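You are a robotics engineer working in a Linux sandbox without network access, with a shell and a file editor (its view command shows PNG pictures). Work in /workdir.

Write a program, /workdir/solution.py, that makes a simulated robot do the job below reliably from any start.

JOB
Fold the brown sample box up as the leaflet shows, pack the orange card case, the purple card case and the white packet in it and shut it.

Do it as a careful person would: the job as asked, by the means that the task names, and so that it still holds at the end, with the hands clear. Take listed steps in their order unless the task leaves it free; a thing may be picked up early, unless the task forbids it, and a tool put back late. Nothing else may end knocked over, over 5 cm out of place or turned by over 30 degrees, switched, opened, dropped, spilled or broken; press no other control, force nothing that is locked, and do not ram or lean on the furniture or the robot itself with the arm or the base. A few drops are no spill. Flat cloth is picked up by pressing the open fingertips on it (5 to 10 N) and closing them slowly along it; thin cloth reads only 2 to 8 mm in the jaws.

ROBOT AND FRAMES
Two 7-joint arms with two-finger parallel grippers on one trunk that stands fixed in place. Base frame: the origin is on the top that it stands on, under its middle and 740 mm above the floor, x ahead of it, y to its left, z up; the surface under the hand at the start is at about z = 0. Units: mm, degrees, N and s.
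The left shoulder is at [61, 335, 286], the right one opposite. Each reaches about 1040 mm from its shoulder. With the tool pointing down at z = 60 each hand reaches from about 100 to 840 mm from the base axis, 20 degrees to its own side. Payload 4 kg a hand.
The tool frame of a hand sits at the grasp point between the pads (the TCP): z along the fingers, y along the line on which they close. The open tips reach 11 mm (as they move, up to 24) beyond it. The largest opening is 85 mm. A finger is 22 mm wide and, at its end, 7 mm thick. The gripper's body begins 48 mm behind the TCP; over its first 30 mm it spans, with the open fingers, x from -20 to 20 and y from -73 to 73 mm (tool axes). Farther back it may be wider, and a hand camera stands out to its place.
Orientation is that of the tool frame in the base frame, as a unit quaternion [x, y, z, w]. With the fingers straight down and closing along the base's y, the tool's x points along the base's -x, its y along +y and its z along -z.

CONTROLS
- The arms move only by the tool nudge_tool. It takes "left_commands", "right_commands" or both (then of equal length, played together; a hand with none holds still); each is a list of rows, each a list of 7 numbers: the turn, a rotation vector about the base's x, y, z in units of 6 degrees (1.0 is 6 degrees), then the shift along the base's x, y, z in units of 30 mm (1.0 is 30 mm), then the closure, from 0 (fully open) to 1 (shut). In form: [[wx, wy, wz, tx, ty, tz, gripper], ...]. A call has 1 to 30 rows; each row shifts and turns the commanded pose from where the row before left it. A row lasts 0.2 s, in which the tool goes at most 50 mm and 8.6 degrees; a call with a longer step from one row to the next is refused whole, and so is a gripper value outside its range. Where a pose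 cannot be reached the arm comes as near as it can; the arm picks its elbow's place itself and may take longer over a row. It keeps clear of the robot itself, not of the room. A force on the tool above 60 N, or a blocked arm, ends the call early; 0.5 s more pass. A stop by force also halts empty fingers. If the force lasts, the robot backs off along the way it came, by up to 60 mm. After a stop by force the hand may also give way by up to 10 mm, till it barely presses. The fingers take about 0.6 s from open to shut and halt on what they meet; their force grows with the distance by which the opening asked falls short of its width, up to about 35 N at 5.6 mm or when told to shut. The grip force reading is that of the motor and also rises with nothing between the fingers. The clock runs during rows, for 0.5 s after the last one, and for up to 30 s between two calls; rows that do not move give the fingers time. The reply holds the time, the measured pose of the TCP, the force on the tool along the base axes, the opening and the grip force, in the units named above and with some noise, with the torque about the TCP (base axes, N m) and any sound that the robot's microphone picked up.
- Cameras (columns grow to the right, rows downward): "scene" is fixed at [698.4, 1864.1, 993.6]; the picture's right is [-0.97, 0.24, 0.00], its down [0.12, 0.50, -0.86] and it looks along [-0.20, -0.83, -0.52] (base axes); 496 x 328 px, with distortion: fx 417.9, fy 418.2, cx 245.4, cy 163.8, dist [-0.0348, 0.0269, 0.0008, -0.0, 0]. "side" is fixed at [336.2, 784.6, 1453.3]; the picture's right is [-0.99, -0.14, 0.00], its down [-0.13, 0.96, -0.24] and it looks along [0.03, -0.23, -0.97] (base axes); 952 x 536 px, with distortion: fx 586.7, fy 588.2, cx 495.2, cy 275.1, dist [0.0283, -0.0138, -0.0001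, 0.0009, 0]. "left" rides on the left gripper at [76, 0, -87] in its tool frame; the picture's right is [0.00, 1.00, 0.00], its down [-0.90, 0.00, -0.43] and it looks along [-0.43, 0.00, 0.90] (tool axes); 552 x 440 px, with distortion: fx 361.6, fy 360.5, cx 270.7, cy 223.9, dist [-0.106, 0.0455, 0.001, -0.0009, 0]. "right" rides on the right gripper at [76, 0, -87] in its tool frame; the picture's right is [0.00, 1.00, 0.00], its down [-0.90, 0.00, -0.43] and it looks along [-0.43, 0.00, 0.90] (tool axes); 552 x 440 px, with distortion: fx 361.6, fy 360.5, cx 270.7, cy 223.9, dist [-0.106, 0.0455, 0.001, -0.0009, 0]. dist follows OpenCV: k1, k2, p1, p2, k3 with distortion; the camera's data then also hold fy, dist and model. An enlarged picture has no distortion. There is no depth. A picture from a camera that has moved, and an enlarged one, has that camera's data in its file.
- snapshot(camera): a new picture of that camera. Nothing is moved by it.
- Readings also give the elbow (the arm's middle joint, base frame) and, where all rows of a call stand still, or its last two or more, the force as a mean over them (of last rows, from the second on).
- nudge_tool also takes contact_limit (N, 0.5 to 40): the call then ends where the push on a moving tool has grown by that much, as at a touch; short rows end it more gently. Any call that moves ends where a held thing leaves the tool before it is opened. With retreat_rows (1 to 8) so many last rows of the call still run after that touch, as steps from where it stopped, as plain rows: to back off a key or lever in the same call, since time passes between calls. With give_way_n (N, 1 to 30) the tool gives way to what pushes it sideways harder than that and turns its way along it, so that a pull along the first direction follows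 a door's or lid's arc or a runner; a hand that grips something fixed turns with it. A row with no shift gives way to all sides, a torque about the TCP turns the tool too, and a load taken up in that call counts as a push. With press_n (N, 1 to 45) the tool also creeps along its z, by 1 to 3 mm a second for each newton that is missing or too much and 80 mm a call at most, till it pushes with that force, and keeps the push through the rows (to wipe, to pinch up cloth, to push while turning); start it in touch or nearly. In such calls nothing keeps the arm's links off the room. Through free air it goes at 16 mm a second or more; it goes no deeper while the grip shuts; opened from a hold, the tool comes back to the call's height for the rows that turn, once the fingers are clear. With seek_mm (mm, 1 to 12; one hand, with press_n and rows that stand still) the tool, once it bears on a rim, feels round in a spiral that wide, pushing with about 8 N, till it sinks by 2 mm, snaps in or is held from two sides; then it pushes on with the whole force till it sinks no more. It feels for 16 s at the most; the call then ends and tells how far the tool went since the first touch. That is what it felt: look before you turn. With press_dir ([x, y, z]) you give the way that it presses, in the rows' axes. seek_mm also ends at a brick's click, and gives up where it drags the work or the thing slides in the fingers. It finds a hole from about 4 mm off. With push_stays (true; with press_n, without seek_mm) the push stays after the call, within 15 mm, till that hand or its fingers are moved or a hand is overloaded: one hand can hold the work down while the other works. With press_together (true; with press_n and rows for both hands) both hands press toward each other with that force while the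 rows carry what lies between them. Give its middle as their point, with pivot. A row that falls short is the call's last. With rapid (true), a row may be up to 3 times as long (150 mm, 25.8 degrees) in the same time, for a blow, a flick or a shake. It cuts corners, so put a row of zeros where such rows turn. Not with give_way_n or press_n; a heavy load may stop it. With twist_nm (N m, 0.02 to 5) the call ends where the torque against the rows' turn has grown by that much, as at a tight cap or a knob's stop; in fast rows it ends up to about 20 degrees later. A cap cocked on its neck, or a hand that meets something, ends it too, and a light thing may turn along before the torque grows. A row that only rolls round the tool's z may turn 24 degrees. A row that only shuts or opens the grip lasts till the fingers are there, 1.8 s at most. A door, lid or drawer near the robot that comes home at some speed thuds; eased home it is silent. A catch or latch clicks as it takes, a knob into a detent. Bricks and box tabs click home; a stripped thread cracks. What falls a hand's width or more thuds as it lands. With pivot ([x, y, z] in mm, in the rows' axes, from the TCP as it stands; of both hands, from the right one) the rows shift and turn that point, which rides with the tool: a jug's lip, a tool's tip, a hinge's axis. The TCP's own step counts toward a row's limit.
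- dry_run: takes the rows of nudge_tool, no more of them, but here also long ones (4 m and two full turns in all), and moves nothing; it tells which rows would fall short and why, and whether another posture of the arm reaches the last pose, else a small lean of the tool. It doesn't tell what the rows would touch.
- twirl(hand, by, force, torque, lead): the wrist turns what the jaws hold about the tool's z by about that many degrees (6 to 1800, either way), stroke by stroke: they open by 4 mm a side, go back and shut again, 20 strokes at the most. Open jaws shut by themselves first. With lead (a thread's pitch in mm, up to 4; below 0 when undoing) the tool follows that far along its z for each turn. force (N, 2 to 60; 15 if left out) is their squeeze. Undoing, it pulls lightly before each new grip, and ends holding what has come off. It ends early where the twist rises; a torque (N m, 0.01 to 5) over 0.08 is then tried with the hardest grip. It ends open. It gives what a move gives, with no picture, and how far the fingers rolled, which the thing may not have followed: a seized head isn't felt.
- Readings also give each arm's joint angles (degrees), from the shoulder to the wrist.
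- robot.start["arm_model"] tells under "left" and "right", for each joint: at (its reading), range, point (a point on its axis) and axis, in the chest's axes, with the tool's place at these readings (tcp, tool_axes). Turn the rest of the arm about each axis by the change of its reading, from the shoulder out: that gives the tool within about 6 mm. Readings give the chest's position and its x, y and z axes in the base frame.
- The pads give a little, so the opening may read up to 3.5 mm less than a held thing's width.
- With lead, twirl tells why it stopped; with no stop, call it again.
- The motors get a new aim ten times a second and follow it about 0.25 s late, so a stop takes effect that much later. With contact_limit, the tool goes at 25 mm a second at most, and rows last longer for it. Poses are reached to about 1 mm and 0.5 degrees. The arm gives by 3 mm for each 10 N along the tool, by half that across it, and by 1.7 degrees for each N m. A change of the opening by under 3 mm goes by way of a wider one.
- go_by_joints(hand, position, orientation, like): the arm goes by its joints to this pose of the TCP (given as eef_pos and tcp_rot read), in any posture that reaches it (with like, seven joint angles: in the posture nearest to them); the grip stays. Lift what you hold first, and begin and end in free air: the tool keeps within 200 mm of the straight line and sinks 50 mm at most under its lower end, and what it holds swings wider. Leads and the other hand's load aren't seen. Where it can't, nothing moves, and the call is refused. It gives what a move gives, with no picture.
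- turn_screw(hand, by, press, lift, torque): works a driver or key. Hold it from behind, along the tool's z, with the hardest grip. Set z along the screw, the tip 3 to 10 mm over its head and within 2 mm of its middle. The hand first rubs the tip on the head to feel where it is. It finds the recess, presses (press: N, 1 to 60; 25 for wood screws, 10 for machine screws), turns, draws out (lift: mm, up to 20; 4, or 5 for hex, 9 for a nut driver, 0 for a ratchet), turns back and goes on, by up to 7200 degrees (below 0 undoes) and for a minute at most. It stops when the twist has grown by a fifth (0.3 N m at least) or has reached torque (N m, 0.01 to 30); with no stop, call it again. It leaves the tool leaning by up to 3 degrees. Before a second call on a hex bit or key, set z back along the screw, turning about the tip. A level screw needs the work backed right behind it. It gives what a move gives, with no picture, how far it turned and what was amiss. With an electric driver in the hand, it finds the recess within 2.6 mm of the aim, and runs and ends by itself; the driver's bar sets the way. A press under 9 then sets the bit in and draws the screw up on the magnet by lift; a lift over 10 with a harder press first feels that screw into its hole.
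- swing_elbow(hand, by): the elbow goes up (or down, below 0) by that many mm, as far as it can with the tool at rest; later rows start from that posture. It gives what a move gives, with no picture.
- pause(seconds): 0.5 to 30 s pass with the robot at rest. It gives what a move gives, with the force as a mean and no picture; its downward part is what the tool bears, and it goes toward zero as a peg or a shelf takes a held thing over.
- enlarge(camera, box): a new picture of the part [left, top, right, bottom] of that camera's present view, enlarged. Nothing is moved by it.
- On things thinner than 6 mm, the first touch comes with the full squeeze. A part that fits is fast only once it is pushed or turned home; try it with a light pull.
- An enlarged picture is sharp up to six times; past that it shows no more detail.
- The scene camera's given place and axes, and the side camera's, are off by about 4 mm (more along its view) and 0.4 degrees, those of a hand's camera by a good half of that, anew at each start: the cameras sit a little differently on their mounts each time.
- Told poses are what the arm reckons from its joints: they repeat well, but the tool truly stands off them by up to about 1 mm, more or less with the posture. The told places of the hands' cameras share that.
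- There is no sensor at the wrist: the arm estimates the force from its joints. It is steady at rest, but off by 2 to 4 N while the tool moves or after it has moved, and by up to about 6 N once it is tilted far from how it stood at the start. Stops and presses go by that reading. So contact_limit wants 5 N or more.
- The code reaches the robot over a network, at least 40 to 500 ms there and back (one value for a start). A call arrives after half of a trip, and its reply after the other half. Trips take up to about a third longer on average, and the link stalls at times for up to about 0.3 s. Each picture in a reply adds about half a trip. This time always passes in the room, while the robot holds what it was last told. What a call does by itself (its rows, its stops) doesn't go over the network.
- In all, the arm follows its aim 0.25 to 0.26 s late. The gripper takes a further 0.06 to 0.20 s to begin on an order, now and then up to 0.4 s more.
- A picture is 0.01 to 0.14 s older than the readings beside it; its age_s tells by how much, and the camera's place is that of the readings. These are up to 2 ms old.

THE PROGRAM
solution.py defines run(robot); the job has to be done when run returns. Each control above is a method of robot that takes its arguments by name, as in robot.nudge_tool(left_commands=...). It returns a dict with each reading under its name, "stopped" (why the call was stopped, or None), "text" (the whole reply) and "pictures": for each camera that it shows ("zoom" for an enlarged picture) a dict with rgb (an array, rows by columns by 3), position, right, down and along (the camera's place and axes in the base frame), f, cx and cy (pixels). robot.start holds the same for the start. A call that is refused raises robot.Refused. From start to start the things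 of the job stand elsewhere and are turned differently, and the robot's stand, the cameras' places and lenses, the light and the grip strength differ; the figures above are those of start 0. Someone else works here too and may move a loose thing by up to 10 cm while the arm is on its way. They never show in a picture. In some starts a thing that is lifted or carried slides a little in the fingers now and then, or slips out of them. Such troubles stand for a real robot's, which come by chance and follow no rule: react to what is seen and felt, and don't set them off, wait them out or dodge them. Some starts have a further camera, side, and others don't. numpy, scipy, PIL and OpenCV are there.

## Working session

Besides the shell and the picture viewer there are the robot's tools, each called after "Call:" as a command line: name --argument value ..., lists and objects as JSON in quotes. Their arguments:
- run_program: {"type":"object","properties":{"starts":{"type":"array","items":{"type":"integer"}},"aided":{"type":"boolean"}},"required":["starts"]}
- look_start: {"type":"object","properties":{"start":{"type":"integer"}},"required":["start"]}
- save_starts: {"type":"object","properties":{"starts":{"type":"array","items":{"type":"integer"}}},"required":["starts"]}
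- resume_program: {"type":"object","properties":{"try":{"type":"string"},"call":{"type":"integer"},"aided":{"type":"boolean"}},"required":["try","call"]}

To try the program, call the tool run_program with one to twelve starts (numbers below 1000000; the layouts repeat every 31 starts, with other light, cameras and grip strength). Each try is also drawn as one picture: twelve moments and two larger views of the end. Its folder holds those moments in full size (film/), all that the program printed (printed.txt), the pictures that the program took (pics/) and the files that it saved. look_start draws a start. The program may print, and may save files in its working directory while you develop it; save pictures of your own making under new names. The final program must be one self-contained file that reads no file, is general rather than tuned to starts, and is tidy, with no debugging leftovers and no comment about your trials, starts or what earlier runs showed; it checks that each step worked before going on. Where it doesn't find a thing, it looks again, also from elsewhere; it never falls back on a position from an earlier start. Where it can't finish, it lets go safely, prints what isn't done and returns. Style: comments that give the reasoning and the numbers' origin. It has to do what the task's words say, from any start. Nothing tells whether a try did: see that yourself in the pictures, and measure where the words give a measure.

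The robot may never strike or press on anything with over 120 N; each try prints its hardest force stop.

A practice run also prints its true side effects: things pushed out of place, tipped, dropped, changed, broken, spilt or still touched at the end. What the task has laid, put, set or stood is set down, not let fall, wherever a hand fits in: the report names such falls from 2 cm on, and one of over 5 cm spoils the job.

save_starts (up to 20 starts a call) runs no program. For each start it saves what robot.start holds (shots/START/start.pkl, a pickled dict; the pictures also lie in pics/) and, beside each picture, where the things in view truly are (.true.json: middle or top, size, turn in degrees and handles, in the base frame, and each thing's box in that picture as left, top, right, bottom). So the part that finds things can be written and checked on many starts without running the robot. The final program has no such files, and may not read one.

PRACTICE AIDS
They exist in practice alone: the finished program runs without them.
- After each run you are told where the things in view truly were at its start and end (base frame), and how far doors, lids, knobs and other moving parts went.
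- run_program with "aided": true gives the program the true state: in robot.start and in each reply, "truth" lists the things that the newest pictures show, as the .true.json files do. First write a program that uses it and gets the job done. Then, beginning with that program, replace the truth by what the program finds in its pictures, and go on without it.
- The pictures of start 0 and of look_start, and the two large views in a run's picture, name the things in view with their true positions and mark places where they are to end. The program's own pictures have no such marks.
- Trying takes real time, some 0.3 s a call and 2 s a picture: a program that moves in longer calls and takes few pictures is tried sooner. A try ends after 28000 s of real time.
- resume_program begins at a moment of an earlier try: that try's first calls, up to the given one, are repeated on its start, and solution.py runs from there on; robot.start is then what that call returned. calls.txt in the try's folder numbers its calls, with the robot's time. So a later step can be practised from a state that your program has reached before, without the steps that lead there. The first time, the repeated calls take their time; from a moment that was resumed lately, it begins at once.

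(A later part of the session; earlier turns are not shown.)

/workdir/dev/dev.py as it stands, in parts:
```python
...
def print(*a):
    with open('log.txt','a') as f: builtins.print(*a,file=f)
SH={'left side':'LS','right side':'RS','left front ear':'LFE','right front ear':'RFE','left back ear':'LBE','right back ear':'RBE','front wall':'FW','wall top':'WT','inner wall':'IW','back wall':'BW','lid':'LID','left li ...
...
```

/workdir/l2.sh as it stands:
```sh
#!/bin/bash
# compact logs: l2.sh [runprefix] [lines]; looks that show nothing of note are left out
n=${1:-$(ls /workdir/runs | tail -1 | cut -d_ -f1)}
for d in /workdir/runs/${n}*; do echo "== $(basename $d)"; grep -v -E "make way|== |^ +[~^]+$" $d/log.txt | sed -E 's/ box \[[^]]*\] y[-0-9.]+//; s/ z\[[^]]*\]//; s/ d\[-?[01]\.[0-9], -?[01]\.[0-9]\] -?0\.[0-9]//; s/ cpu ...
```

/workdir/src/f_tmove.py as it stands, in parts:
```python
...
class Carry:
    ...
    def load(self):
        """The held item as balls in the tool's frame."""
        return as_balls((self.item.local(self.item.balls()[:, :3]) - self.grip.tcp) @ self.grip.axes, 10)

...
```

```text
truly, at the end (base frame, mm): brown sample box middle [355.0, -151.0, 2.0], turned 76.0 degrees; orange card case middle [339.0, -212.0, 12.0], turned -103.0 degrees; brown sample box inside top [354.0, -151.0, 3.0], turned 76.0 degrees; purple card case middle [369.0, -90.0, 12.0], turned 77.0 degrees; white packet middle [348.0, -150.0, 13.0], turned 76.0 degrees; brown sample box wall top middle [422.0, -167.0, 47.0], turned to 87.1 degrees (shut 90.0, open 0.0); brown sample box lid flap middle [414.0, -165.0, 28.0], turned to 85.1 degrees (shut 90.0, open 0.0); brown sample box inner wall middle [419.0, -167.0, 25.0], turned to 93.5 degrees (shut 90.0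, open 0.0); brown sample box front wall middle [425.0, -168.0, 24.0], turned to 89.4 degrees (shut 90.0, open 0.0); brown sample box lid middle [348.0, -149.0, 46.0], turned to 92.9 degrees (shut 90.0, open 0.0); brown sample box back wall middle [284.0, -134.0, 24.0], turned to 87.1 degrees (shut 90.0, open 0.0); brown sample box left front ear middle [400.0, -258.0, 24.0], turned to 89.6 degrees (shut 90.0, open 0.0); brown sample box right front ear middle [444.0, -77.0, 24.0], turned to 89.6 degrees (shut 90.0, open 0.0); brown sample box left back ear middle [266.0, -229.0, 24.0], turned to 89.4 degrees (shut 90.0, open 0.0); brown sample box right back ear middle [311.0, -42.0, 24.0], turned to 89.4 degrees (shut 90.0, open 0.0); brown sample box left lid wing middle [323.0, -264.0, 29.0], turned to 88.1 degrees (shut 90.0, open 0.0)
truly, parts that move: brown sample box left front ear turns from 90 (shut) to 0 (open) degrees: -0 at the start, -33.7 to 135.9 on the way, 89.6 at the end; brown sample box left side turns from 90 (shut) to 0 (open) degrees: 0 at the start, 0 to 147.7 on the way, 88.9 at the end; brown sample box inner wall turns from 90 (shut) to 0 (open) degrees: -0 at the start, -0 to 106.2 on the way, 93.5 at the end; brown sample box wall top turns from 90 (shut) to 0 (open) degrees: -0 at the start, -0 to 87.7 on the way, 87.1 at the end; brown sample box front wall turns from 90 (shut) to 0 (open) degrees: -0 at the start, -0 to 90.6 on the way, 89.4 at the end; brown sample box left back ear turns from 90 (shut) to 0 (open) degrees: 0 at the start, -33.8 to 139.2 on the way, 89.4 at the end; brown sample box back wall turns from 90 (shut) to 0 (open) degrees: -0 at the start, -0.6 to 90.6 on the way, 87.1 at the end; brown sample box right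 front ear turns from 90 (shut) to 0 (open) degrees: -0 at the start, -33.6 to 143.1 on the way, 89.6 at the end

start 76: the program ran to its end; ended at 633 s after 377 calls; force stops 0; side effects: none; picture: runs/091_start76/film.png
truly, at the start (base frame, mm): brown sample box middle [295.0, -396.0, 2.0], turned -49.0 degrees; orange card case middle [70.0, -191.0, 9.0], turned 7.0 degrees; brown sample box inside top [296.0, -394.0, 3.0], turned -49.0 degrees; purple card case middle [130.0, 12.0, 9.0], turned -136.0 degrees; white packet middle [213.0, -93.0, 10.0], turned -116.0 degrees; brown sample box right back ear middle [460.0, -442.0, 2.0], turned to 0.0 degrees (shut 90.0, open 0.0); brown sample box right side middle [390.0, -504.0, 2.0], turned to 0.0 degrees (shut 90.0, open 0.0); leaflet middle [660.0, -163.0, 133.0], turned -45.0 degrees; brown sample box right lid wing middle [523.0, -373.0, 2.0], turned to 0.0 degrees (shut 90.0, open 0.0); brown sample box back wall middle [365.0, -333.0, 2.0], turned to -0.0 degrees (shut 90.0, open 0.0); brown sample box right front ear middle [317.0, -568.0, 2.0], turned to -0.0 degrees (shut 90.0, open 0.0); brown sample box lid middle [432.0, -275.0, 2.0], turned to -0.0 degrees (shut 90.0, open 0.0); brown sample box front wall middle [224.0, -458.0, 2.0], turned to -0.0 degrees (shut 90.0, open 0.0); brown sample box wall top middle [204.0, -475.0, 2.0], turned to -0.0 degrees (shut 90.0, open 0.0); brown sample box lid flap middle [496.0, -219.0, 2.0], turned to 0.0 degrees (shut 90.0, open 0.0); brown sample box inner wall middle [185.0, -492.0, 2.0], turned to -0.0 degrees (shut 90.0, open 0.0)
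truly, at the end (base frame, mm): brown sample box middle [293.0, 88.0, 2.0], turned 180.0 degrees; orange card case middle [621.0, -403.0, 9.0], turned -77.0 degrees; brown sample box inside top [293.0, 86.0, 3.0], turned 180.0 degrees; purple card case middle [202.0, 296.0, 9.0], turned -137.0 degrees; white packet middle [620.0, -545.0, 10.0], turned 166.0 degrees; brown sample box lid flap middle [292.0, -167.0, 49.0], turned to 54.0 degrees (shut 90.0, open 0.0); brown sample box lid middle [292.0, -94.0, 21.0], turned to 0.0 degrees (shut 90.0, open 0.0); brown sample box back wall middle [293.0, -6.0, 5.0], turned to 9.9 degrees (shut 90.0, open 0.0); brown sample box right back ear middle [196.0, 16.0, 24.0], turned to 80.3 degrees (shut 90.0, open 0.0); brown sample box left lid wing middle [410.0, -94.0, 38.0], turned to 88.0 degrees (shut 90.0, open 0.0); brown sample box right lid wing middle [175.0, -93.0, 38.0], turned to 87.9 degrees (shut 90.0, open 0.0); brown sample box left back ear middle [389.0, 16.0, 24.0], turned to 83.5 degrees (shut 90.0, open 0.0); brown sample box right side middle [172.0, 89.0, 24.0], turned to 89.6 degrees (shut 90.0, open 0.0); brown sample box wall top middle [294.0, 157.0, 47.0], turned to 80.8 degrees (shut 90.0, open 0.0); brown sample box inner wall middle [294.0, 153.0, 26.0], turned to 98.2 degrees (shut 90.0, open 0.0); brown sample box left side middle [415.0, 87.0, 24.0], turned to 89.9 degrees (shut 90.0, open 0.0)
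truly, parts that move: brown sample box right back ear turns from 90 (shut) to 0 (open) degrees: 0 at the start, -29.8 to 120.1 on the way, 80.3 at the end; brown sample box right side turns from 90 (shut) to 0 (open) degrees: 0 at the start, 0 to 147 on the way, 89.6 at the end; brown sample box right lid wing turns from 90 (shut) to 0 (open) degrees: 0 at the start, 0 to 87.9 on the way, 87.9 at the end; brown sample box back wall turns from 90 (shut) to 0 (open) degrees: -0 at the start, -0.5 to 17.8 on the way, 9.9 at the end; brown sample box right front ear turns from 90 (shut) to 0 (open) degrees: -0 at the start, -29.8 to 114.7 on the way, 89.6 at the end; brown sample box lid turns from 90 (shut) to 0 (open) degrees: -0 at the start, -0.3 to 0.5 on the way, 0 at the end; brown sample box front wall turns from 90 (shut) to 0 (open) degrees: -0 at the start, -0 to 89.7 on the way, 89.4 at the end; brown sample box wall top turns from 90 (shut) to 0 (open) degrees: -0 at the start, -0 to 86.7 on the way, 80.8 at the end

start 77: the program ran to its end; ended at 755 s after 518 calls; force stops 0; side effects: none; picture: runs/091_start77/film.png
truly, at the start (base frame, mm): brown sample box middle [179.0, 249.0, 2.0], turned -140.0 degrees; orange card case middle [450.0, 391.0, 9.0], turned 149.0 degrees; brown sample box inside top [181.0, 247.0, 3.0], turned -140.0 degrees; purple card case middle [348.0, 568.0, 9.0], turned -63.0 degrees; white packet middle [618.0, 296.0, 10.0], turned 178.0 degrees; leaflet middle [341.0, -153.0, 133.0], turned -134.0 degrees; brown sample box lid flap middle [353.0, 45.0, 2.0], turned to 0.0 degrees (shut 90.0, open 0.0); brown sample box lid middle [298.0, 109.0, 2.0], turned to -0.0 degrees (shut 90.0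, open 0.0); brown sample box left lid wing middle [402.0, 194.0, 2.0], turned to 0.0 degrees (shut 90.0, open 0.0); brown sample box right lid wing middle [198.0, 20.0, 2.0], turned to 0.0 degrees (shut 90.0, open 0.0); brown sample box back wall middle [241.0, 177.0, 2.0], turned to -0.0 degrees (shut 90.0, open 0.0); brown sample box left back ear middle [350.0, 271.0, 2.0], turned to 0.0 degrees (shut 90.0, open 0.0); brown sample box right back ear middle [131.0, 84.0, 2.0], turned to 0.0 degrees (shut 90.0, open 0.0); brown sample box left front ear middle [226.0, 416.0, 2.0], turned to -0.0 degrees (shut 90.0, open 0.0); brown sample box left side middle [289.0, 342.0, 2.0], turned to 0.0 degrees (shut 90.0, open 0.0); brown sample box right side middle [70.0, 155.0, 2.0], turned to 0.0 degrees (shut 90.0, open 0.0)
truly, at the end (base frame, mm): brown sample box middle [425.0, 257.0, 2.0], turned 113.0 degrees; orange card case middle [448.0, 198.0, 12.0], turned -66.0 degrees; brown sample box inside top [423.0, 257.0, 3.0], turned 113.0 degrees; purple card case middle [399.0, 313.0, 12.0], turned -67.0 degrees; white packet middle [419.0, 256.0, 13.0], turned -67.0 degrees; brown sample box wall top middle [488.0, 284.0, 47.0], turned to 86.7 degrees (shut 90.0, open 0.0); brown sample box lid flap middle [481.0, 281.0, 28.0], turned to 85.1 degrees (shut 90.0, open 0.0); brown sample box inner wall middle [485.0, 283.0, 25.0], turned to 93.8 degrees (shut 90.0, open 0.0); brown sample box front wall middle [491.0, 286.0, 24.0], turned to 89.4 degrees (shut 90.0, open 0.0); brown sample box lid middle [418.0, 254.0, 46.0], turned to 93.0 degrees (shut 90.0, open 0.0); brown sample box back wall middle [358.0, 228.0, 24.0], turned to 87.2 degrees (shut 90.0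, open 0.0); brown sample box left front ear middle [525.0, 199.0, 24.0], turned to 89.6 degrees (shut 90.0, open 0.0); brown sample box right front ear middle [451.0, 370.0, 24.0], turned to 89.6 degrees (shut 90.0, open 0.0); brown sample box left back ear middle [401.0, 141.0, 24.0], turned to 89.4 degrees (shut 90.0, open 0.0); brown sample box right back ear middle [324.0, 318.0, 24.0], turned to 89.4 degrees (shut 90.0, open 0.0); brown sample box left lid wing middle [468.0, 148.0, 29.0], turned to 88.0 degrees (shut 90.0, open 0.0)
truly, parts that move: brown sample box lid flap turns from 90 (shut) to 0 (open) degrees: 0 at the start, 0 to 98.7 on the way, 85.1 at the end; brown sample box lid turns from 90 (shut) to 0 (open) degrees: -0 at the start, -0.2 to 93 on the way, 93 at the end; brown sample box left lid wing turns from 90 (shut) to 0 (open) degrees: 0 at the start, 0 to 88.1 on the way, 88 at the end; brown sample box right lid wing turns from 90 (shut) to 0 (open) degrees: 0 at the start, 0 to 88.2 on the way, 88 at the end; brown sample box back wall turns from 90 (shut) to 0 (open) degrees: -0 at the start, -1 to 90.6 on the way, 87.2 at the end; brown sample box left back ear turns from 90 (shut) to 0 (open) degrees: 0 at the start, -34.9 to 136.7 on the way, 89.4 at the end; brown sample box right back ear turns from 90 (shut) to 0 (open) degrees: 0 at the start, -35.7 to 136.5 on the way, 89.4 at the end; brown sample box left front ear turns from 90 (shut) to 0 (open) degrees: -0 at the start, -34.9 to 90.9 on the way, 89.6 at the end

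start 78: the program ran to its end; ended at 806 s after 478 calls; force stops 0; side effects: none; picture: runs/091_start78/film.png
truly, at the start (base frame, mm): brown sample box middle [139.0, 144.0, 2.0], turned 128.0 degrees; orange card case middle [284.0, -243.0, 9.0], turned -74.0 degrees; brown sample box inside top [138.0, 143.0, 3.0], turned 128.0 degrees; purple card case middle [246.0, -93.0, 9.0], turned -128.0 degrees; white packet middle [103.0, -167.0, 10.0], turned 76.0 degrees; brown sample box left front ear middle [304.0, 90.0, 2.0], turned to -0.0 degrees (shut 90.0, open 0.0); brown sample box inner wall middle [254.0, 234.0, 2.0], turned to -0.0 degrees (shut 90.0, open 0.0); brown sample box left side middle [228.0, 30.0, 2.0], turned to 0.0 degrees (shut 90.0, open 0.0); brown sample box wall top middle [234.0, 218.0, 2.0], turned to -0.0 degrees (shut 90.0, open 0.0); brown sample box front wall middle [213.0, 202.0, 2.0], turned to -0.0 degrees (shut 90.0, open 0.0)
truly, at the end (base frame, mm): brown sample box middle [227.0, -20.0, 2.0], turned -132.0 degrees; orange card case middle [270.0, 24.0, 12.0], turned 48.0 degrees; brown sample box inside top [228.0, -21.0, 3.0], turned -132.0 degrees; purple card case middle [186.0, -68.0, 12.0], turned 48.0 degrees; white packet middle [232.0, -24.0, 13.0], turned 48.0 degrees; brown sample box wall top middle [176.0, 26.0, 47.0], turned to 86.3 degrees (shut 90.0, open 0.0); brown sample box back wall middle [281.0, -69.0, 24.0], turned to 87.2 degrees (shut 90.0, open 0.0); brown sample box lid flap middle [182.0, 21.0, 28.0], turned to 85.2 degrees (shut 90.0, open 0.0); brown sample box inner wall middle [179.0, 24.0, 25.0], turned to 94.3 degrees (shut 90.0, open 0.0); brown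 sample box front wall middle [174.0, 28.0, 24.0], turned to 89.4 degrees (shut 90.0, open 0.0); brown sample box lid middle [232.0, -25.0, 47.0], turned to 92.8 degrees (shut 90.0, open 0.0); brown sample box right back ear middle [213.0, -137.0, 24.0], turned to 89.4 degrees (shut 90.0, open 0.0); brown sample box left back ear middle [342.0, 6.0, 24.0], turned to 89.5 degrees (shut 90.0, open 0.0); brown sample box right front ear middle [114.0, -43.0, 24.0], turned to 89.6 degrees (shut 90.0, open 0.0); brown sample box left front ear middle [239.0, 95.0, 24.0], turned to 89.6 degrees (shut 90.0, open 0.0); brown sample box right lid wing middle [151.0, -110.0, 30.0], turned to 87.5 degrees (shut 90.0, open 0.0)
truly, parts that move: brown sample box left front ear turns from 90 (shut) to 0 (open) degrees: -0 at the start, -33.8 to 140.7 on the way, 89.6 at the end; brown sample box inner wall turns from 90 (shut) to 0 (open) degrees: -0 at the start, -0 to 106.9 on the way, 94.3 at the end; brown sample box left side turns from 90 (shut) to 0 (open) degrees: 0 at the start, 0 to 147.3 on the way, 88.8 at the end; brown sample box wall top turns from 90 (shut) to 0 (open) degrees: -0 at the start, -0 to 86.8 on the way, 86.3 at the end; brown sample box front wall turns from 90 (shut) to 0 (open) degrees: -0 at the start, -0 to 90.6 on the way, 89.4 at the end; brown sample box right side turns from 90 (shut) to 0 (open) degrees: 0 at the start, 0 to 147.1 on the way, 88.8 at the end; brown sample box right front ear turns from 90 (shut) to 0 (open) degrees: -0 at the start, -32.1 to 143.3 on the way, 89.6 at the end; brown sample box back wall turns from 90 (shut) to 0 (open) degrees: -0 at the start, -0.2 to 90.6 on the way, 87.2 at the end

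start 81: the program ran to its end; ended at 606 s after 417 calls; force stops 1, the hardest at 60 N; side effects: none; picture: runs/091_start81/film.png
truly, at the start (base frame, mm): brown sample box middle [340.0, 428.0, 2.0], turned -103.0 degrees; orange card case middle [404.0, 661.0, 9.0], turned 68.0 degrees; brown sample box inside top [342.0, 428.0, 3.0], turned -103.0 degrees; purple card case middle [748.0, 500.0, 9.0], turned 0.0 degrees; white packet middle [686.0, 295.0, 10.0], turned 133.0 degrees; leaflet middle [500.0, 18.0, 133.0], turned -140.0 degrees; brown sample box left side middle [374.0, 568.0, 2.0], turned to 0.0 degrees (shut 90.0, open 0.0); brown sample box left back ear middle [465.0, 546.0, 2.0], turned to 0.0 degrees (shut 90.0, open 0.0); brown sample box left front ear middle [280.0, 591.0, 2.0], turned to -0.0 degrees (shut 90.0, open 0.0); brown sample box left lid wing middle [553.0, 515.0, 2.0], turned to 0.0 degrees (shut 90.0, open 0.0); brown sample box right back ear middle [398.0, 266.0, 2.0], turned to 0.0 degrees (shut 90.0, open 0.0); brown sample box back wall middle [432.0, 406.0, 2.0], turned to -0.0 degrees (shut 90.0, open 0.0); brown sample box right lid wing middle [490.0, 254.0, 2.0], turned to 0.0 degrees (shut 90.0, open 0.0); brown sample box right side middle [307.0, 288.0, 2.0], turned to 0.0 degrees (shut 90.0, open 0.0); brown sample box front wall middle [249.0, 450.0, 2.0], turned to -0.0 degrees (shut 90.0, open 0.0); brown sample box lid middle [519.0, 385.0, 2.0], turned to -0.0 degrees (shut 90.0, open 0.0)
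truly, at the end (base frame, mm): brown sample box middle [344.0, 375.0, 2.0], turned -48.0 degrees; orange card case middle [303.0, 424.0, 12.0], turned -49.0 degrees; brown sample box inside top [345.0, 376.0, 3.0], turned -48.0 degrees; purple card case middle [387.0, 330.0, 12.0], turned -49.0 degrees; white packet middle [349.0, 380.0, 13.0], turned -48.0 degrees; brown sample box wall top middle [293.0, 330.0, 47.0], turned to 86.4 degrees (shut 90.0, open 0.0); brown sample box lid flap middle [299.0, 335.0, 28.0], turned to 85.6 degrees (shut 90.0, open 0.0); brown sample box inner wall middle [295.0, 332.0, 25.0], turned to 93.6 degrees (shut 90.0, open 0.0); brown sample box front wall middle [290.0, 328.0, 24.0], turned to 89.4 degrees (shut 90.0, open 0.0); brown sample box lid middle [349.0, 380.0, 46.0], turned to 92.9 degrees (shut 90.0, open 0.0); brown sample box back wall middle [398.0, 424.0, 24.0], turned to 87.1 degrees (shut 90.0, open 0.0); brown sample box left front ear middle [231.0, 400.0, 24.0], turned to 89.6 degrees (shut 90.0, open 0.0); brown sample box right front ear middle [355.0, 260.0, 24.0], turned to 89.6 degrees (shut 90.0, open 0.0); brown sample box right back ear middle [459.0, 349.0, 24.0], turned to 89.4 degrees (shut 90.0, open 0.0); brown sample box left back ear middle [331.0, 493.0, 24.0], turned to 89.3 degrees (shut 90.0, open 0.0); brown sample box left lid wing middle [269.0, 466.0, 29.0], turned to 87.6 degrees (shut 90.0, open 0.0)
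truly, parts that move: brown sample box left side turns from 90 (shut) to 0 (open) degrees: 0 at the start, 0 to 147 on the way, 89.5 at the end; brown sample box left back ear turns from 90 (shut) to 0 (open) degrees: 0 at the start, -32.4 to 146 on the way, 89.3 at the end; brown sample box left front ear turns from 90 (shut) to 0 (open) degrees: -0 at the start, -32.2 to 90.1 on the way, 89.6 at the end; brown sample box left lid wing turns from 90 (shut) to 0 (open) degrees: 0 at the start, 0 to 87.8 on the way, 87.6 at the end; brown sample box right back ear turns from 90 (shut) to 0 (open) degrees: 0 at the start, -27.8 to 116.9 on the way, 89.4 at the end; brown sample box back wall turns from 90 (shut) to 0 (open) degrees: -0 at the start, -0.5 to 90.6 on the way, 87.1 at the end; brown sample box right lid wing turns from 90 (shut) to 0 (open) degrees: 0 at the start, 0 to 87.9 on the way, 87.6 at the end; brown sample box right side turns from 90 (shut) to 0 (open) degrees: 0 at the start, 0 to 147 on the way, 89.7 at the end

start 84: the program ran to its end; ended at 767 s after 457 calls; force stops 0; side effects: none; picture: runs/091_start84/film.png
truly, at the start (base frame, mm): brown sample box middle [235.0, -10.0, 2.0], turned 117.0 degrees; orange card case middle [422.0, -190.0, 9.0], turned 135.0 degrees; brown sample box inside top [233.0, -11.0, 3.0], turned 117.0 degrees; purple card case middle [270.0, -288.0, 9.0], turned -82.0 degrees; white packet middle [367.0, -338.0, 10.0], turned -137.0 degrees; brown sample box left front ear middle [386.0, -95.0, 2.0], turned to -0.0 degrees (shut 90.0, open 0.0); brown sample box inner wall middle [365.0, 56.0, 2.0], turned to -0.0 degrees (shut 90.0, open 0.0); brown sample box wall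 top middle [342.0, 44.0, 2.0], turned to -0.0 degrees (shut 90.0, open 0.0); brown sample box front wall middle [319.0, 33.0, 2.0], turned to -0.0 degrees (shut 90.0, open 0.0); brown sample box left side middle [300.0, -138.0, 2.0], turned to 0.0 degrees (shut 90.0, open 0.0)
truly, at the end (base frame, mm): brown sample box middle [352.0, -151.0, 2.0], turned 77.0 degrees; orange card case middle [336.0, -212.0, 12.0], turned 78.0 degrees; brown sample box inside top [350.0, -150.0, 3.0], turned 77.0 degrees; purple card case middle [362.0, -90.0, 12.0], turned -103.0 degrees; white packet middle [348.0, -147.0, 13.0], turned -103.0 degrees; brown sample box wall top middle [418.0, -166.0, 47.0], turned to 87.4 degrees (shut 90.0, open 0.0); brown sample box lid flap middle [411.0, -164.0, 28.0], turned to 85.1 degrees (shut 90.0, open 0.0); brown sample box inner wall middle [415.0, -165.0, 25.0], turned to 93.2 degrees (shut 90.0, open 0.0); brown sample box front wall middle [422.0, -167.0, 24.0], turned to 89.4 degrees (shut 90.0, open 0.0); brown sample box lid middle [345.0, -149.0, 46.0], turned to 92.9 degrees (shut 90.0, open 0.0); brown sample box back wall middle [281.0, -134.0, 24.0], turned to 87.1 degrees (shut 90.0, open 0.0); brown sample box right front ear middle [439.0, -75.0, 24.0], turned to 89.6 degrees (shut 90.0, open 0.0); brown sample box left front ear middle [397.0, -257.0, 24.0], turned to 89.6 degrees (shut 90.0, open 0.0); brown sample box right back ear middle [306.0, -42.0, 24.0], turned to 89.4 degrees (shut 90.0, open 0.0); brown sample box left back ear middle [263.0, -229.0, 24.0], turned to 89.3 degrees (shut 90.0, open 0.0); brown sample box right lid wing middle [374.0, -35.0, 30.0], turned to 87.6 degrees (shut 90.0, open 0.0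)
truly, parts that move: brown sample box left front ear turns from 90 (shut) to 0 (open) degrees: -0 at the start, -32.5 to 133.2 on the way, 89.6 at the end; brown sample box inner wall turns from 90 (shut) to 0 (open) degrees: -0 at the start, -0 to 107.2 on the way, 93.2 at the end; brown sample box wall top turns from 90 (shut) to 0 (open) degrees: -0 at the start, -0 to 87.4 on the way, 87.4 at the end; brown sample box front wall turns from 90 (shut) to 0 (open) degrees: -0 at the start, -0 to 90.6 on the way, 89.4 at the end; brown sample box left side turns from 90 (shut) to 0 (open) degrees: 0 at the start, 0 to 147 on the way, 89.1 at the end; brown sample box right side turns from 90 (shut) to 0 (open) degrees: 0 at the start, 0 to 147.6 on the way, 89.8 at the end; brown sample box back wall turns from 90 (shut) to 0 (open) degrees: -0 at the start, -0.3 to 90.6 on the way, 87.1 at the end; brown sample box right back ear turns from 90 (shut) to 0 (open) degrees: 0 at the start, -32.9 to 147.3 on the way, 89.4 at the end

start 89: the program ran to its end; ended at 733 s after 494 calls; force stops 0; side effects: none; picture: runs/091_start89/film.png
truly, at the start (base frame, mm): brown sample box middle [257.0, 483.0, 2.0], turned -132.0 degrees; orange card case middle [459.0, 664.0, 9.0], turned 74.0 degrees; brown sample box inside top [258.0, 482.0, 3.0], turned -132.0 degrees; purple card case middle [640.0, 344.0, 9.0], turned 146.0 degrees; white packet middle [577.0, 556.0, 10.0], turned -104.0 degrees; leaflet middle [449.0, -1.0, 133.0], turned -143.0 degrees; brown sample box right lid wing middle [304.0, 258.0, 2.0], turned to 0.0 degrees (shut 90.0, open 0.0); brown sample box left back ear middle [423.0, 526.0, 2.0], turned to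 0.0 degrees (shut 90.0, open 0.0); brown sample box left lid wing middle [484.0, 457.0, 2.0], turned to 0.0 degrees (shut 90.0, open 0.0); brown sample box lid flap middle [455.0, 302.0, 2.0], turned to 0.0 degrees (shut 90.0, open 0.0); brown sample box left side middle [354.0, 589.0, 2.0], turned to 0.0 degrees (shut 90.0, open 0.0); brown sample box back wall middle [326.0, 419.0, 2.0], turned to -0.0 degrees (shut 90.0, open 0.0); brown sample box lid middle [392.0, 359.0, 2.0], turned to -0.0 degrees (shut 90.0, open 0.0); brown sample box right back ear middle [229.0, 313.0, 2.0], turned to 0.0 degrees (shut 90.0, open 0.0); brown sample box left front ear middle [282.0, 654.0, 2.0], turned to -0.0 degrees (shut 90.0, open 0.0); brown sample box front wall middle [187.0, 546.0, 2.0], turned to -0.0 degrees (shut 90.0, open 0.0)
truly, at the end (base frame, mm): brown sample box middle [338.0, 344.0, 2.0], turned 143.0 degrees; orange card case middle [387.0, 304.0, 12.0], turned 144.0 degrees; brown sample box inside top [337.0, 343.0, 3.0], turned 143.0 degrees; purple card case middle [286.0, 380.0, 12.0], turned -36.0 degrees; white packet middle [335.0, 339.0, 13.0], turned -37.0 degrees; brown sample box wall top middle [378.0, 399.0, 47.0], turned to 88.1 degrees (shut 90.0, open 0.0); brown sample box lid flap middle [374.0, 393.0, 28.0], turned to 85.1 degrees (shut 90.0, open 0.0); brown sample box inner wall middle [376.0, 396.0, 25.0], turned to 92.5 degrees (shut 90.0, open 0.0); brown sample box front wall middle [380.0, 402.0, 24.0], turned to 89.4 degrees (shut 90.0, open 0.0); brown sample box lid middle [333.0, 338.0, 46.0], turned to 92.9 degrees (shut 90.0, open 0.0); brown sample box back wall middle [294.0, 285.0, 24.0], turned to 87.1 degrees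 (shut 90.0, open 0.0); brown sample box left front ear middle [453.0, 343.0, 24.0], turned to 89.6 degrees (shut 90.0, open 0.0); brown sample box right front ear middle [304.0, 454.0, 24.0], turned to 89.6 degrees (shut 90.0, open 0.0); brown sample box left back ear middle [374.0, 232.0, 24.0], turned to 89.4 degrees (shut 90.0, open 0.0); brown sample box right back ear middle [219.0, 346.0, 24.0], turned to 89.3 degrees (shut 90.0, open 0.0); brown sample box left lid wing middle [429.0, 270.0, 29.0], turned to 87.6 degrees (shut 90.0, open 0.0)
truly, parts that move: brown sample box right lid wing turns from 90 (shut) to 0 (open) degrees: 0 at the start, 0 to 87.4 on the way, 87.4 at the end; brown sample box left back ear turns from 90 (shut) to 0 (open) degrees: 0 at the start, -34.6 to 149.1 on the way, 89.4 at the end; brown sample box left lid wing turns from 90 (shut) to 0 (open) degrees: 0 at the start, 0 to 88 on the way, 87.6 at the end; brown sample box lid flap turns from 90 (shut) to 0 (open) degrees: 0 at the start, 0 to 98.3 on the way, 85.1 at the end; brown sample box left side turns from 90 (shut) to 0 (open) degrees: 0 at the start, 0 to 146.4 on the way, 89.9 at the end; brown sample box back wall turns from 90 (shut) to 0 (open) degrees: -0 at the start, -0.5 to 90.6 on the way, 87.1 at the end; brown sample box lid turns from 90 (shut) to 0 (open) degrees: -0 at the start, -0.3 to 92.9 on the way, 92.9 at the end; brown sample box right back ear turns from 90 (shut) to 0 (open) degrees: 0 at the start, -33.9 to 148.9 on the way, 89.3 at the end
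```

```bash
cd /workdir; ./l2.sh 091_start66 30 3500; ./l2.sh 091_start76 22 3000; for d in runs/091*; do echo $d $(grep -c "== " $d/log.txt) $(tail -2 $d/log.txt | tr '\n' ' '); done; grep -E "TEXT|BACK OFF|MISSING|ERR|ANYWH" runs/091*/log.txt | grep -v "look t=0 " | grep -v "heard.*click" | sed -E 's/runs.091_start//; s/log.txt//; s/box \[[^]]*\] y[-0-9.]+//; s/\(the readings.*measured one//' | cut -c1-200
```

```text
== 091_start66
[39] -- carry orange by right s30 from [388, -264, 0] to [550, -300, 0] y135; carried d[2.4, -0.1] -0.6 err 2.2 0.7 z-1.2 tilt0;[53] -- slide to [305, -49] y140 by left at [-122, 0, 16];[66] ERR[-1.5, 0.3] -0.2;[77] plan 26 right cam -85 hold [-55, -25, 5] cpu 21;[84] RS=84 RFE=-32 RBE=-32 f[-8, 1, 26];[97] plan 34 right cam -90 hold [60, 160, 3];[103] LS=79 LFE=81 f[-1, 0, 26];[118] plan 29 right cam -45 hold [60, 95, 6];[124] RS=80 RFE=83 f[-1, 0, 27];[140] plan 31 left cam -175 hold [70, 15, 6];[146] FW=108 WT=29 !FW108/88 !LFE82/95 !RFE82/95 f[1, 10, 33];[154] FW=48 LS=82;[159] ERR[-1.5, 0.7] 0.1 f[-1, -11, 40];[159] plan 25 left cam 90 hold [0, 185, 7];[166] FW=29 WT=108 IW=90 f[-1, -12, 40];[172] !FW29/36 f[-3, -10, 41];[172] plan 33 left cam 90 hold [0, 185, 7];[179] !FW29/36 f[-3, -9, 41];[185] !FW29/36 f[-4, -10, 41];[185] plan 33 left cam 90 hold [0, 185, 7];[192] !FW29/36 f[-5, -9, 42];[198] ERR[-1.4, 1.1] 0.1 !FW29/36 f[-4, -8, 41];[198] plan 33 left cam 90 hold [0, 185, 7];[205] ERR[-1.3, 1.1] -0.2 !FW29/36 f[-4, -7, 41];[212] ERR[-1.6, 1.1] -0.0 !FW29/36 f[1, -11, 39];[212] plan 33 left cam 90 hold [0, 185, 7];[219] ERR[-1.6, 1.2] 0.1 !FW29/36 f[-2, -9, 39];Not done: folding the box, packing it, shutting it. Reason: the inner wall would not fold;cpu 55.631868113;

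== 091_start76
[218] RS=83;[224] LFE=77;[229] plan 15 left cam 90 hold [0, 185, 6] cpu 16; TEXT 232 heard: click, click;[236] FW=90 WT=90 IW=90 LS=90 LFE=90 RS=89 RFE=90 f[1, -10, 38];[248] plan 28 left cam 135 hold [60, 160, 8];[254] LBE=81 f[1, 1, 28];[261] plan 20 left cam 180 hold [60, 160, 8];[267] RBE=80 f[2, 0, 27];[283] plan 13 right cam 90 hold [45, 102, 6];[289] BW=6 f[-3, 1, 30];[303] plan 11 right cam -172 hold [20, 220, 3];[309] LW=87 f[8, -1, 36];[309] -- slide to [293, 89] y180 by left at [122, 0, 16];[338] BW=9 f[-7, 2, 30];[338] plan 26 left cam 85 hold [-55, 220, 7];[344] RW=88 f[-6, 2, 29];[364] plan 17 left cam 175 hold [15, 132, 10];[370] BW=12 FL=50 f[0, -8, 38];[370] -- slide to [392, -256] y174 by left at [122, -30, 16];Not done: packing it, shutting it. Reason: no clear way for the left hand;cpu 133.541437416;

runs/091_start63 15 The box is folded, packed and shut. cpu 70.405388398
runs/091_start64 13 The box is folded, packed and shut. cpu 63.25994703
runs/091_start66 10 Not done: folding the box, packing it, shutting it. Reason: the inner wall would not fold cpu 55.631868113
runs/091_start67 16 The box is folded, packed and shut. cpu 64.3526036
runs/091_start70 14 The box is folded, packed and shut. cpu 56.739702349
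runs/091_start71 15 The box is folded, packed and shut. cpu 65.874293732
runs/091_start76 12 Not done: packing it, shutting it. Reason: no clear way for the left hand cpu 133.541437416
runs/091_start77 15 The box is folded, packed and shut. cpu 87.426983392
runs/091_start78 14 The box is folded, packed and shut. cpu 66.54872768
runs/091_start81 14 The box is folded, packed and shut. cpu 59.369792486
runs/091_start84 14 The box is folded, packed and shut. cpu 61.321109478
runs/091_start89 14 The box is folded, packed and shut. cpu 67.466301366
66/:[66] look t=104 d[0.1, 0.1] 0.0   ERR[-1.5, 0.3] -0.2 cpu 0
66/:[159] look t=231 d[0.1, -0.2] -0.0   ERR[-1.5, 0.7] 0.1 f[-1, -11, 40] cpu 0
66/:[198] look t=292 d[0.1, -0.1] 0.0   ERR[-1.4, 1.1] 0.1 !FW29/36 f[-4, -8, 41] cpu 1
66/:[205] look t=307 d[-0.0, 0.2] -0.0   ERR[-1.3, 1.1] -0.2 !FW29/36 f[-4, -7, 41] cpu 2
66/:[212] look t=312 d[-0.0, 0.0] -0.0   ERR[-1.6, 1.1] -0.0 !FW29/36 f[1, -11, 39] cpu 0
66/:[219] look t=327 d[0.0, 0.2] 0.0   ERR[-1.6, 1.2] 0.1 !FW29/36 f[-2, -9, 39] cpu 2
71/:[32] look t=56 d[0.3, -0.0] 0.1  LS=84 LFE=-34 LBE=-33 ERR[-0.3, 1.5] 0.2 f[7, 1, 26] cpu 1
76/:   TEXT 134 stopped in row 9 (right hand): the held thing left the tool; the commanded pose is now the measured one
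77/:   TEXT 35 stopped in row 8 (left hand): the held thing left the tool; the commanded pose is now the measured one
77/:   TEXT 418 stopped in row 2 (left hand): the force on the tool changed by as much as was asked; the commanded pose now lies on the row's line, as far along as the tool got
78/:[6] look t=12 d[0.3, -0.5] 0.1   ERR[1.3, 0.8] -0.0 cpu 0
78/:[293] look t=484 d[-0.9, 1.7] -0.5  BW=6 ERR[0.6, -2.0] 0.2 f[0, 1, 30] cpu 1
78/:[305] look t=500 d[-0.0, 0.7] 0.0   ERR[0.3, -1.5] 0.1 f[9, 1, 28] cpu 0
78/:[311] look t=515 d[-0.2, 0.0] -0.1  LW=87 ERR[0.5, -1.6] 0.2 f[8, 1, 28] cpu 0
78/:   TEXT 422 heard: thud
78/:   TEXT 422 stopped in row 13 (right hand): the held thing left the tool; the commanded pose is now the measured one
81/:   TEXT 72 stopped in row 27 (left hand): the force on the tool passed its limit at 60 N 
81/:[72]    BACK OFF right stopped in row 27 (left hand): the force on the tool passed its limit at 60 N  at [-93, -57, 15] f[1, -1, 0]
84/:[74] look t=132 d[0.1, -0.4] -0.1   ERR[-0.1, 1.6] 0.1 cpu 0
84/:   TEXT 401 stopped in row 2 (right hand): the force on the tool changed by as much as was asked; the commanded pose now lies on the row's line, as far along as the tool got
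89/:[342] look t=517 d[0.1, 0.0] 0.0  RW=87 ERR[1.0, -1.4] -0.0 f[-7, -1, 34] cpu 0
89/:[354] look t=530 d[-0.2, 0.4] -0.1   ERR[0.9, -1.2] 0.0 f[-1, -7, 31] cpu 0
89/:[360] look t=542 d[-0.0, 0.1] -0.0  FL=54 ERR[1.0, -1.3] 0.1 f[1, -8, 30] cpu 0
```

```bash
cd /workdir; sed -n '/\[124\] look/,/\[172\] look/p' runs/091_start66/log.txt | cut -c1-260; cat > tmp/c5.py <<'E'
import sys; sys.path.insert(0,'/workdir/tools')
from rp import *
run=sys.argv[1]
for n in map(int,sys.argv[2:]):
    D=pickle.load(open(f'/workdir/runs/{run}/looks/{n:04d}.pkl','rb'))
    print(n,{SH[k[17:]]:t['now'] for k,t in D['truth'].items() if k[17:] in SH}); print('   est',{SH[k]:round(v) for k,v in D['after']['box']['folds'].items() if k in SH and abs(v)>2})
E
python3 tmp/c5.py 091_start66 140 146 154 159 166 172 179; cd tools; python3 rp.py 091_start66 146
```

```text
[124] look t=183 d[0.1, 0.2] 0.0 box [304.1, -49.3] y139.9 RS=80 RFE=83 f[-1, 0, 27] cpu 1
[124] == front wall
[127]    make way right
[135] look t=200 d[-0.3, -0.0] -0.0 box [304.4, -49.5] y139.8  cpu 0
[140] look t=203 d[-0.1, -0.0] -0.0 box [304.5, -49.5] y139.8  f[1, 9, 34] cpu 0
[140]    plan 31 worker left cam -175 hold [70, 15, 6] z[-0.24, 0.0, -0.97] cpu 2
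[146] look t=216 d[0.3, 1.5] -0.9 box [303.3, -50.5] y139.0 FW=108 WT=29 !FW108/88 !LFE82/95 !RFE82/95 f[1, 10, 33] cpu 1
[146] == inner wall
[154] look t=227 d[0.6, -0.6] -0.0 box [303.3, -49.7] y138.9 FW=48 LS=82 cpu 1
[159] look t=231 d[0.1, -0.2] -0.0 box [303.3, -49.5] y138.9  ERR[-1.5, 0.7] 0.1 f[-1, -11, 40] cpu 0
[159]    plan 25 worker left cam 90 hold [0, 185, 7] z[0.64, -0.0, -0.77] cpu 2
[166] look t=248 d[-0.1, 0.3] -0.1 box [303.2, -49.7] y138.8 FW=29 WT=108 IW=90 f[-1, -12, 40] cpu 2
[166] == inner wall
[172] look t=252 d[0.1, -0.0] 0.0 box [303.2, -49.6] y138.9  !FW29/36 f[-3, -10, 41] cpu 1
140 {'RS': 80.5, 'RFE': 82.4, 'RBE': -32.7, 'IW': -0.0, 'BW': 0.1, 'WT': -0.0, 'FW': 0.2, 'LFE': 82.2, 'RW': 0.4, 'LID': 0.1, 'LS': 80.2}
   est {'LS': 79, 'LFE': 81, 'LBE': -32, 'RS': 80, 'RFE': 82, 'RBE': -32}
146 {'RS': 82.6, 'RFE': 95.1, 'RBE': -32.3, 'WT': 58.5, 'IW': 19.7, 'BW': 0.2, 'FW': 88.4, 'LFE': 95.1, 'RW': 0.4, 'LS': 82.6, 'LID': 0.0}
   est {'FW': 108, 'WT': 29, 'LS': 81, 'LFE': 82, 'LBE': -32, 'RS': 82, 'RFE': 82, 'RBE': -32}
154 {'LID': 0.0, 'IW': 6.3, 'WT': 30.4, 'FL': 0.1, 'FW': 47.8, 'BW': -0.0, 'RFE': 82.6, 'LFE': 82.3, 'LW': 0.1, 'RS': 82.6, 'LS': 82.6}
   est {'FW': 48, 'WT': 28, 'LS': 82, 'LFE': 82, 'LBE': -31, 'RS': 82, 'RFE': 81, 'RBE': -32}
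159 {'LID': 0.1, 'FL': 0.1, 'BW': -0.1, 'IW': 6.3, 'LW': 0.1, 'WT': 30.4, 'FW': 47.8, 'RFE': 82.5, 'LFE': 82.2, 'RW': 0.3, 'LBE': -32.1}
   est {'FW': 49, 'WT': 28, 'LS': 82, 'LFE': 81, 'LBE': -31, 'RS': 82, 'RFE': 81, 'RBE': -32}
166 {'LID': 0.1, 'IW': 6.3, 'FL': 0.2, 'WT': 30.4, 'BW': -0.1, 'FW': 36.4, 'LW': 0.3, 'RFE': 82.4, 'LFE': 82.2, 'RW': 0.4, 'LBE': -32.1}
   est {'FW': 29, 'WT': 108, 'IW': 90, 'LS': 81, 'LFE': 81, 'LBE': -32, 'RS': 82, 'RFE': 82, 'RBE': -32}
172 {'LID': 0.1, 'FL': 0.2, 'BW': -0.1, 'IW': 6.3, 'FW': 36.4, 'WT': 30.4, 'LW': 0.3, 'RFE': 82.4, 'LFE': 82.2, 'RS': 82.6, 'LS': 82.6}
   est {'FW': 29, 'WT': 108, 'IW': 90, 'LS': 81, 'LFE': 81, 'LBE': -31, 'RS': 83, 'RFE': 81, 'RBE': -32}
179 {'LID': 0.1, 'IW': 6.3, 'FL': 0.2, 'WT': 30.4, 'BW': -0.1, 'FW': 36.4, 'LW': 0.3, 'RFE': 82.4, 'LFE': 82.2, 'RW': 0.4, 'LBE': -32.0}
   est {'FW': 29, 'WT': 108, 'IW': 90, 'LS': 81, 'LFE': 81, 'LBE': -32, 'RS': 82, 'RFE': 82, 'RBE': -32}
['brown sample box', 'purple card case', 'white packet', 'orange card case'] False [{'FW': 52, 'WT': 20}, {'FW': 0, 'WT': 1}]
missing [] 1.327938573
FW=108/88 WT=29/58 IW=1/20 LS=81 LFE=82/95 LBE=-32 RS=82 RFE=82/95 RBE=-32
{'T': '8/8', 'FW': '23/23', 'BW': '12/12', 'LID': '5/5', 'FL': '42/42', 'LS': '33/34', 'LFE': '9/20', 'LBE': '26/29', 'LW': '18/18', 'RS': '24/24', 'RFE': '1/1', 'RBE': '12/13', 'RW': '37/37'}
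```

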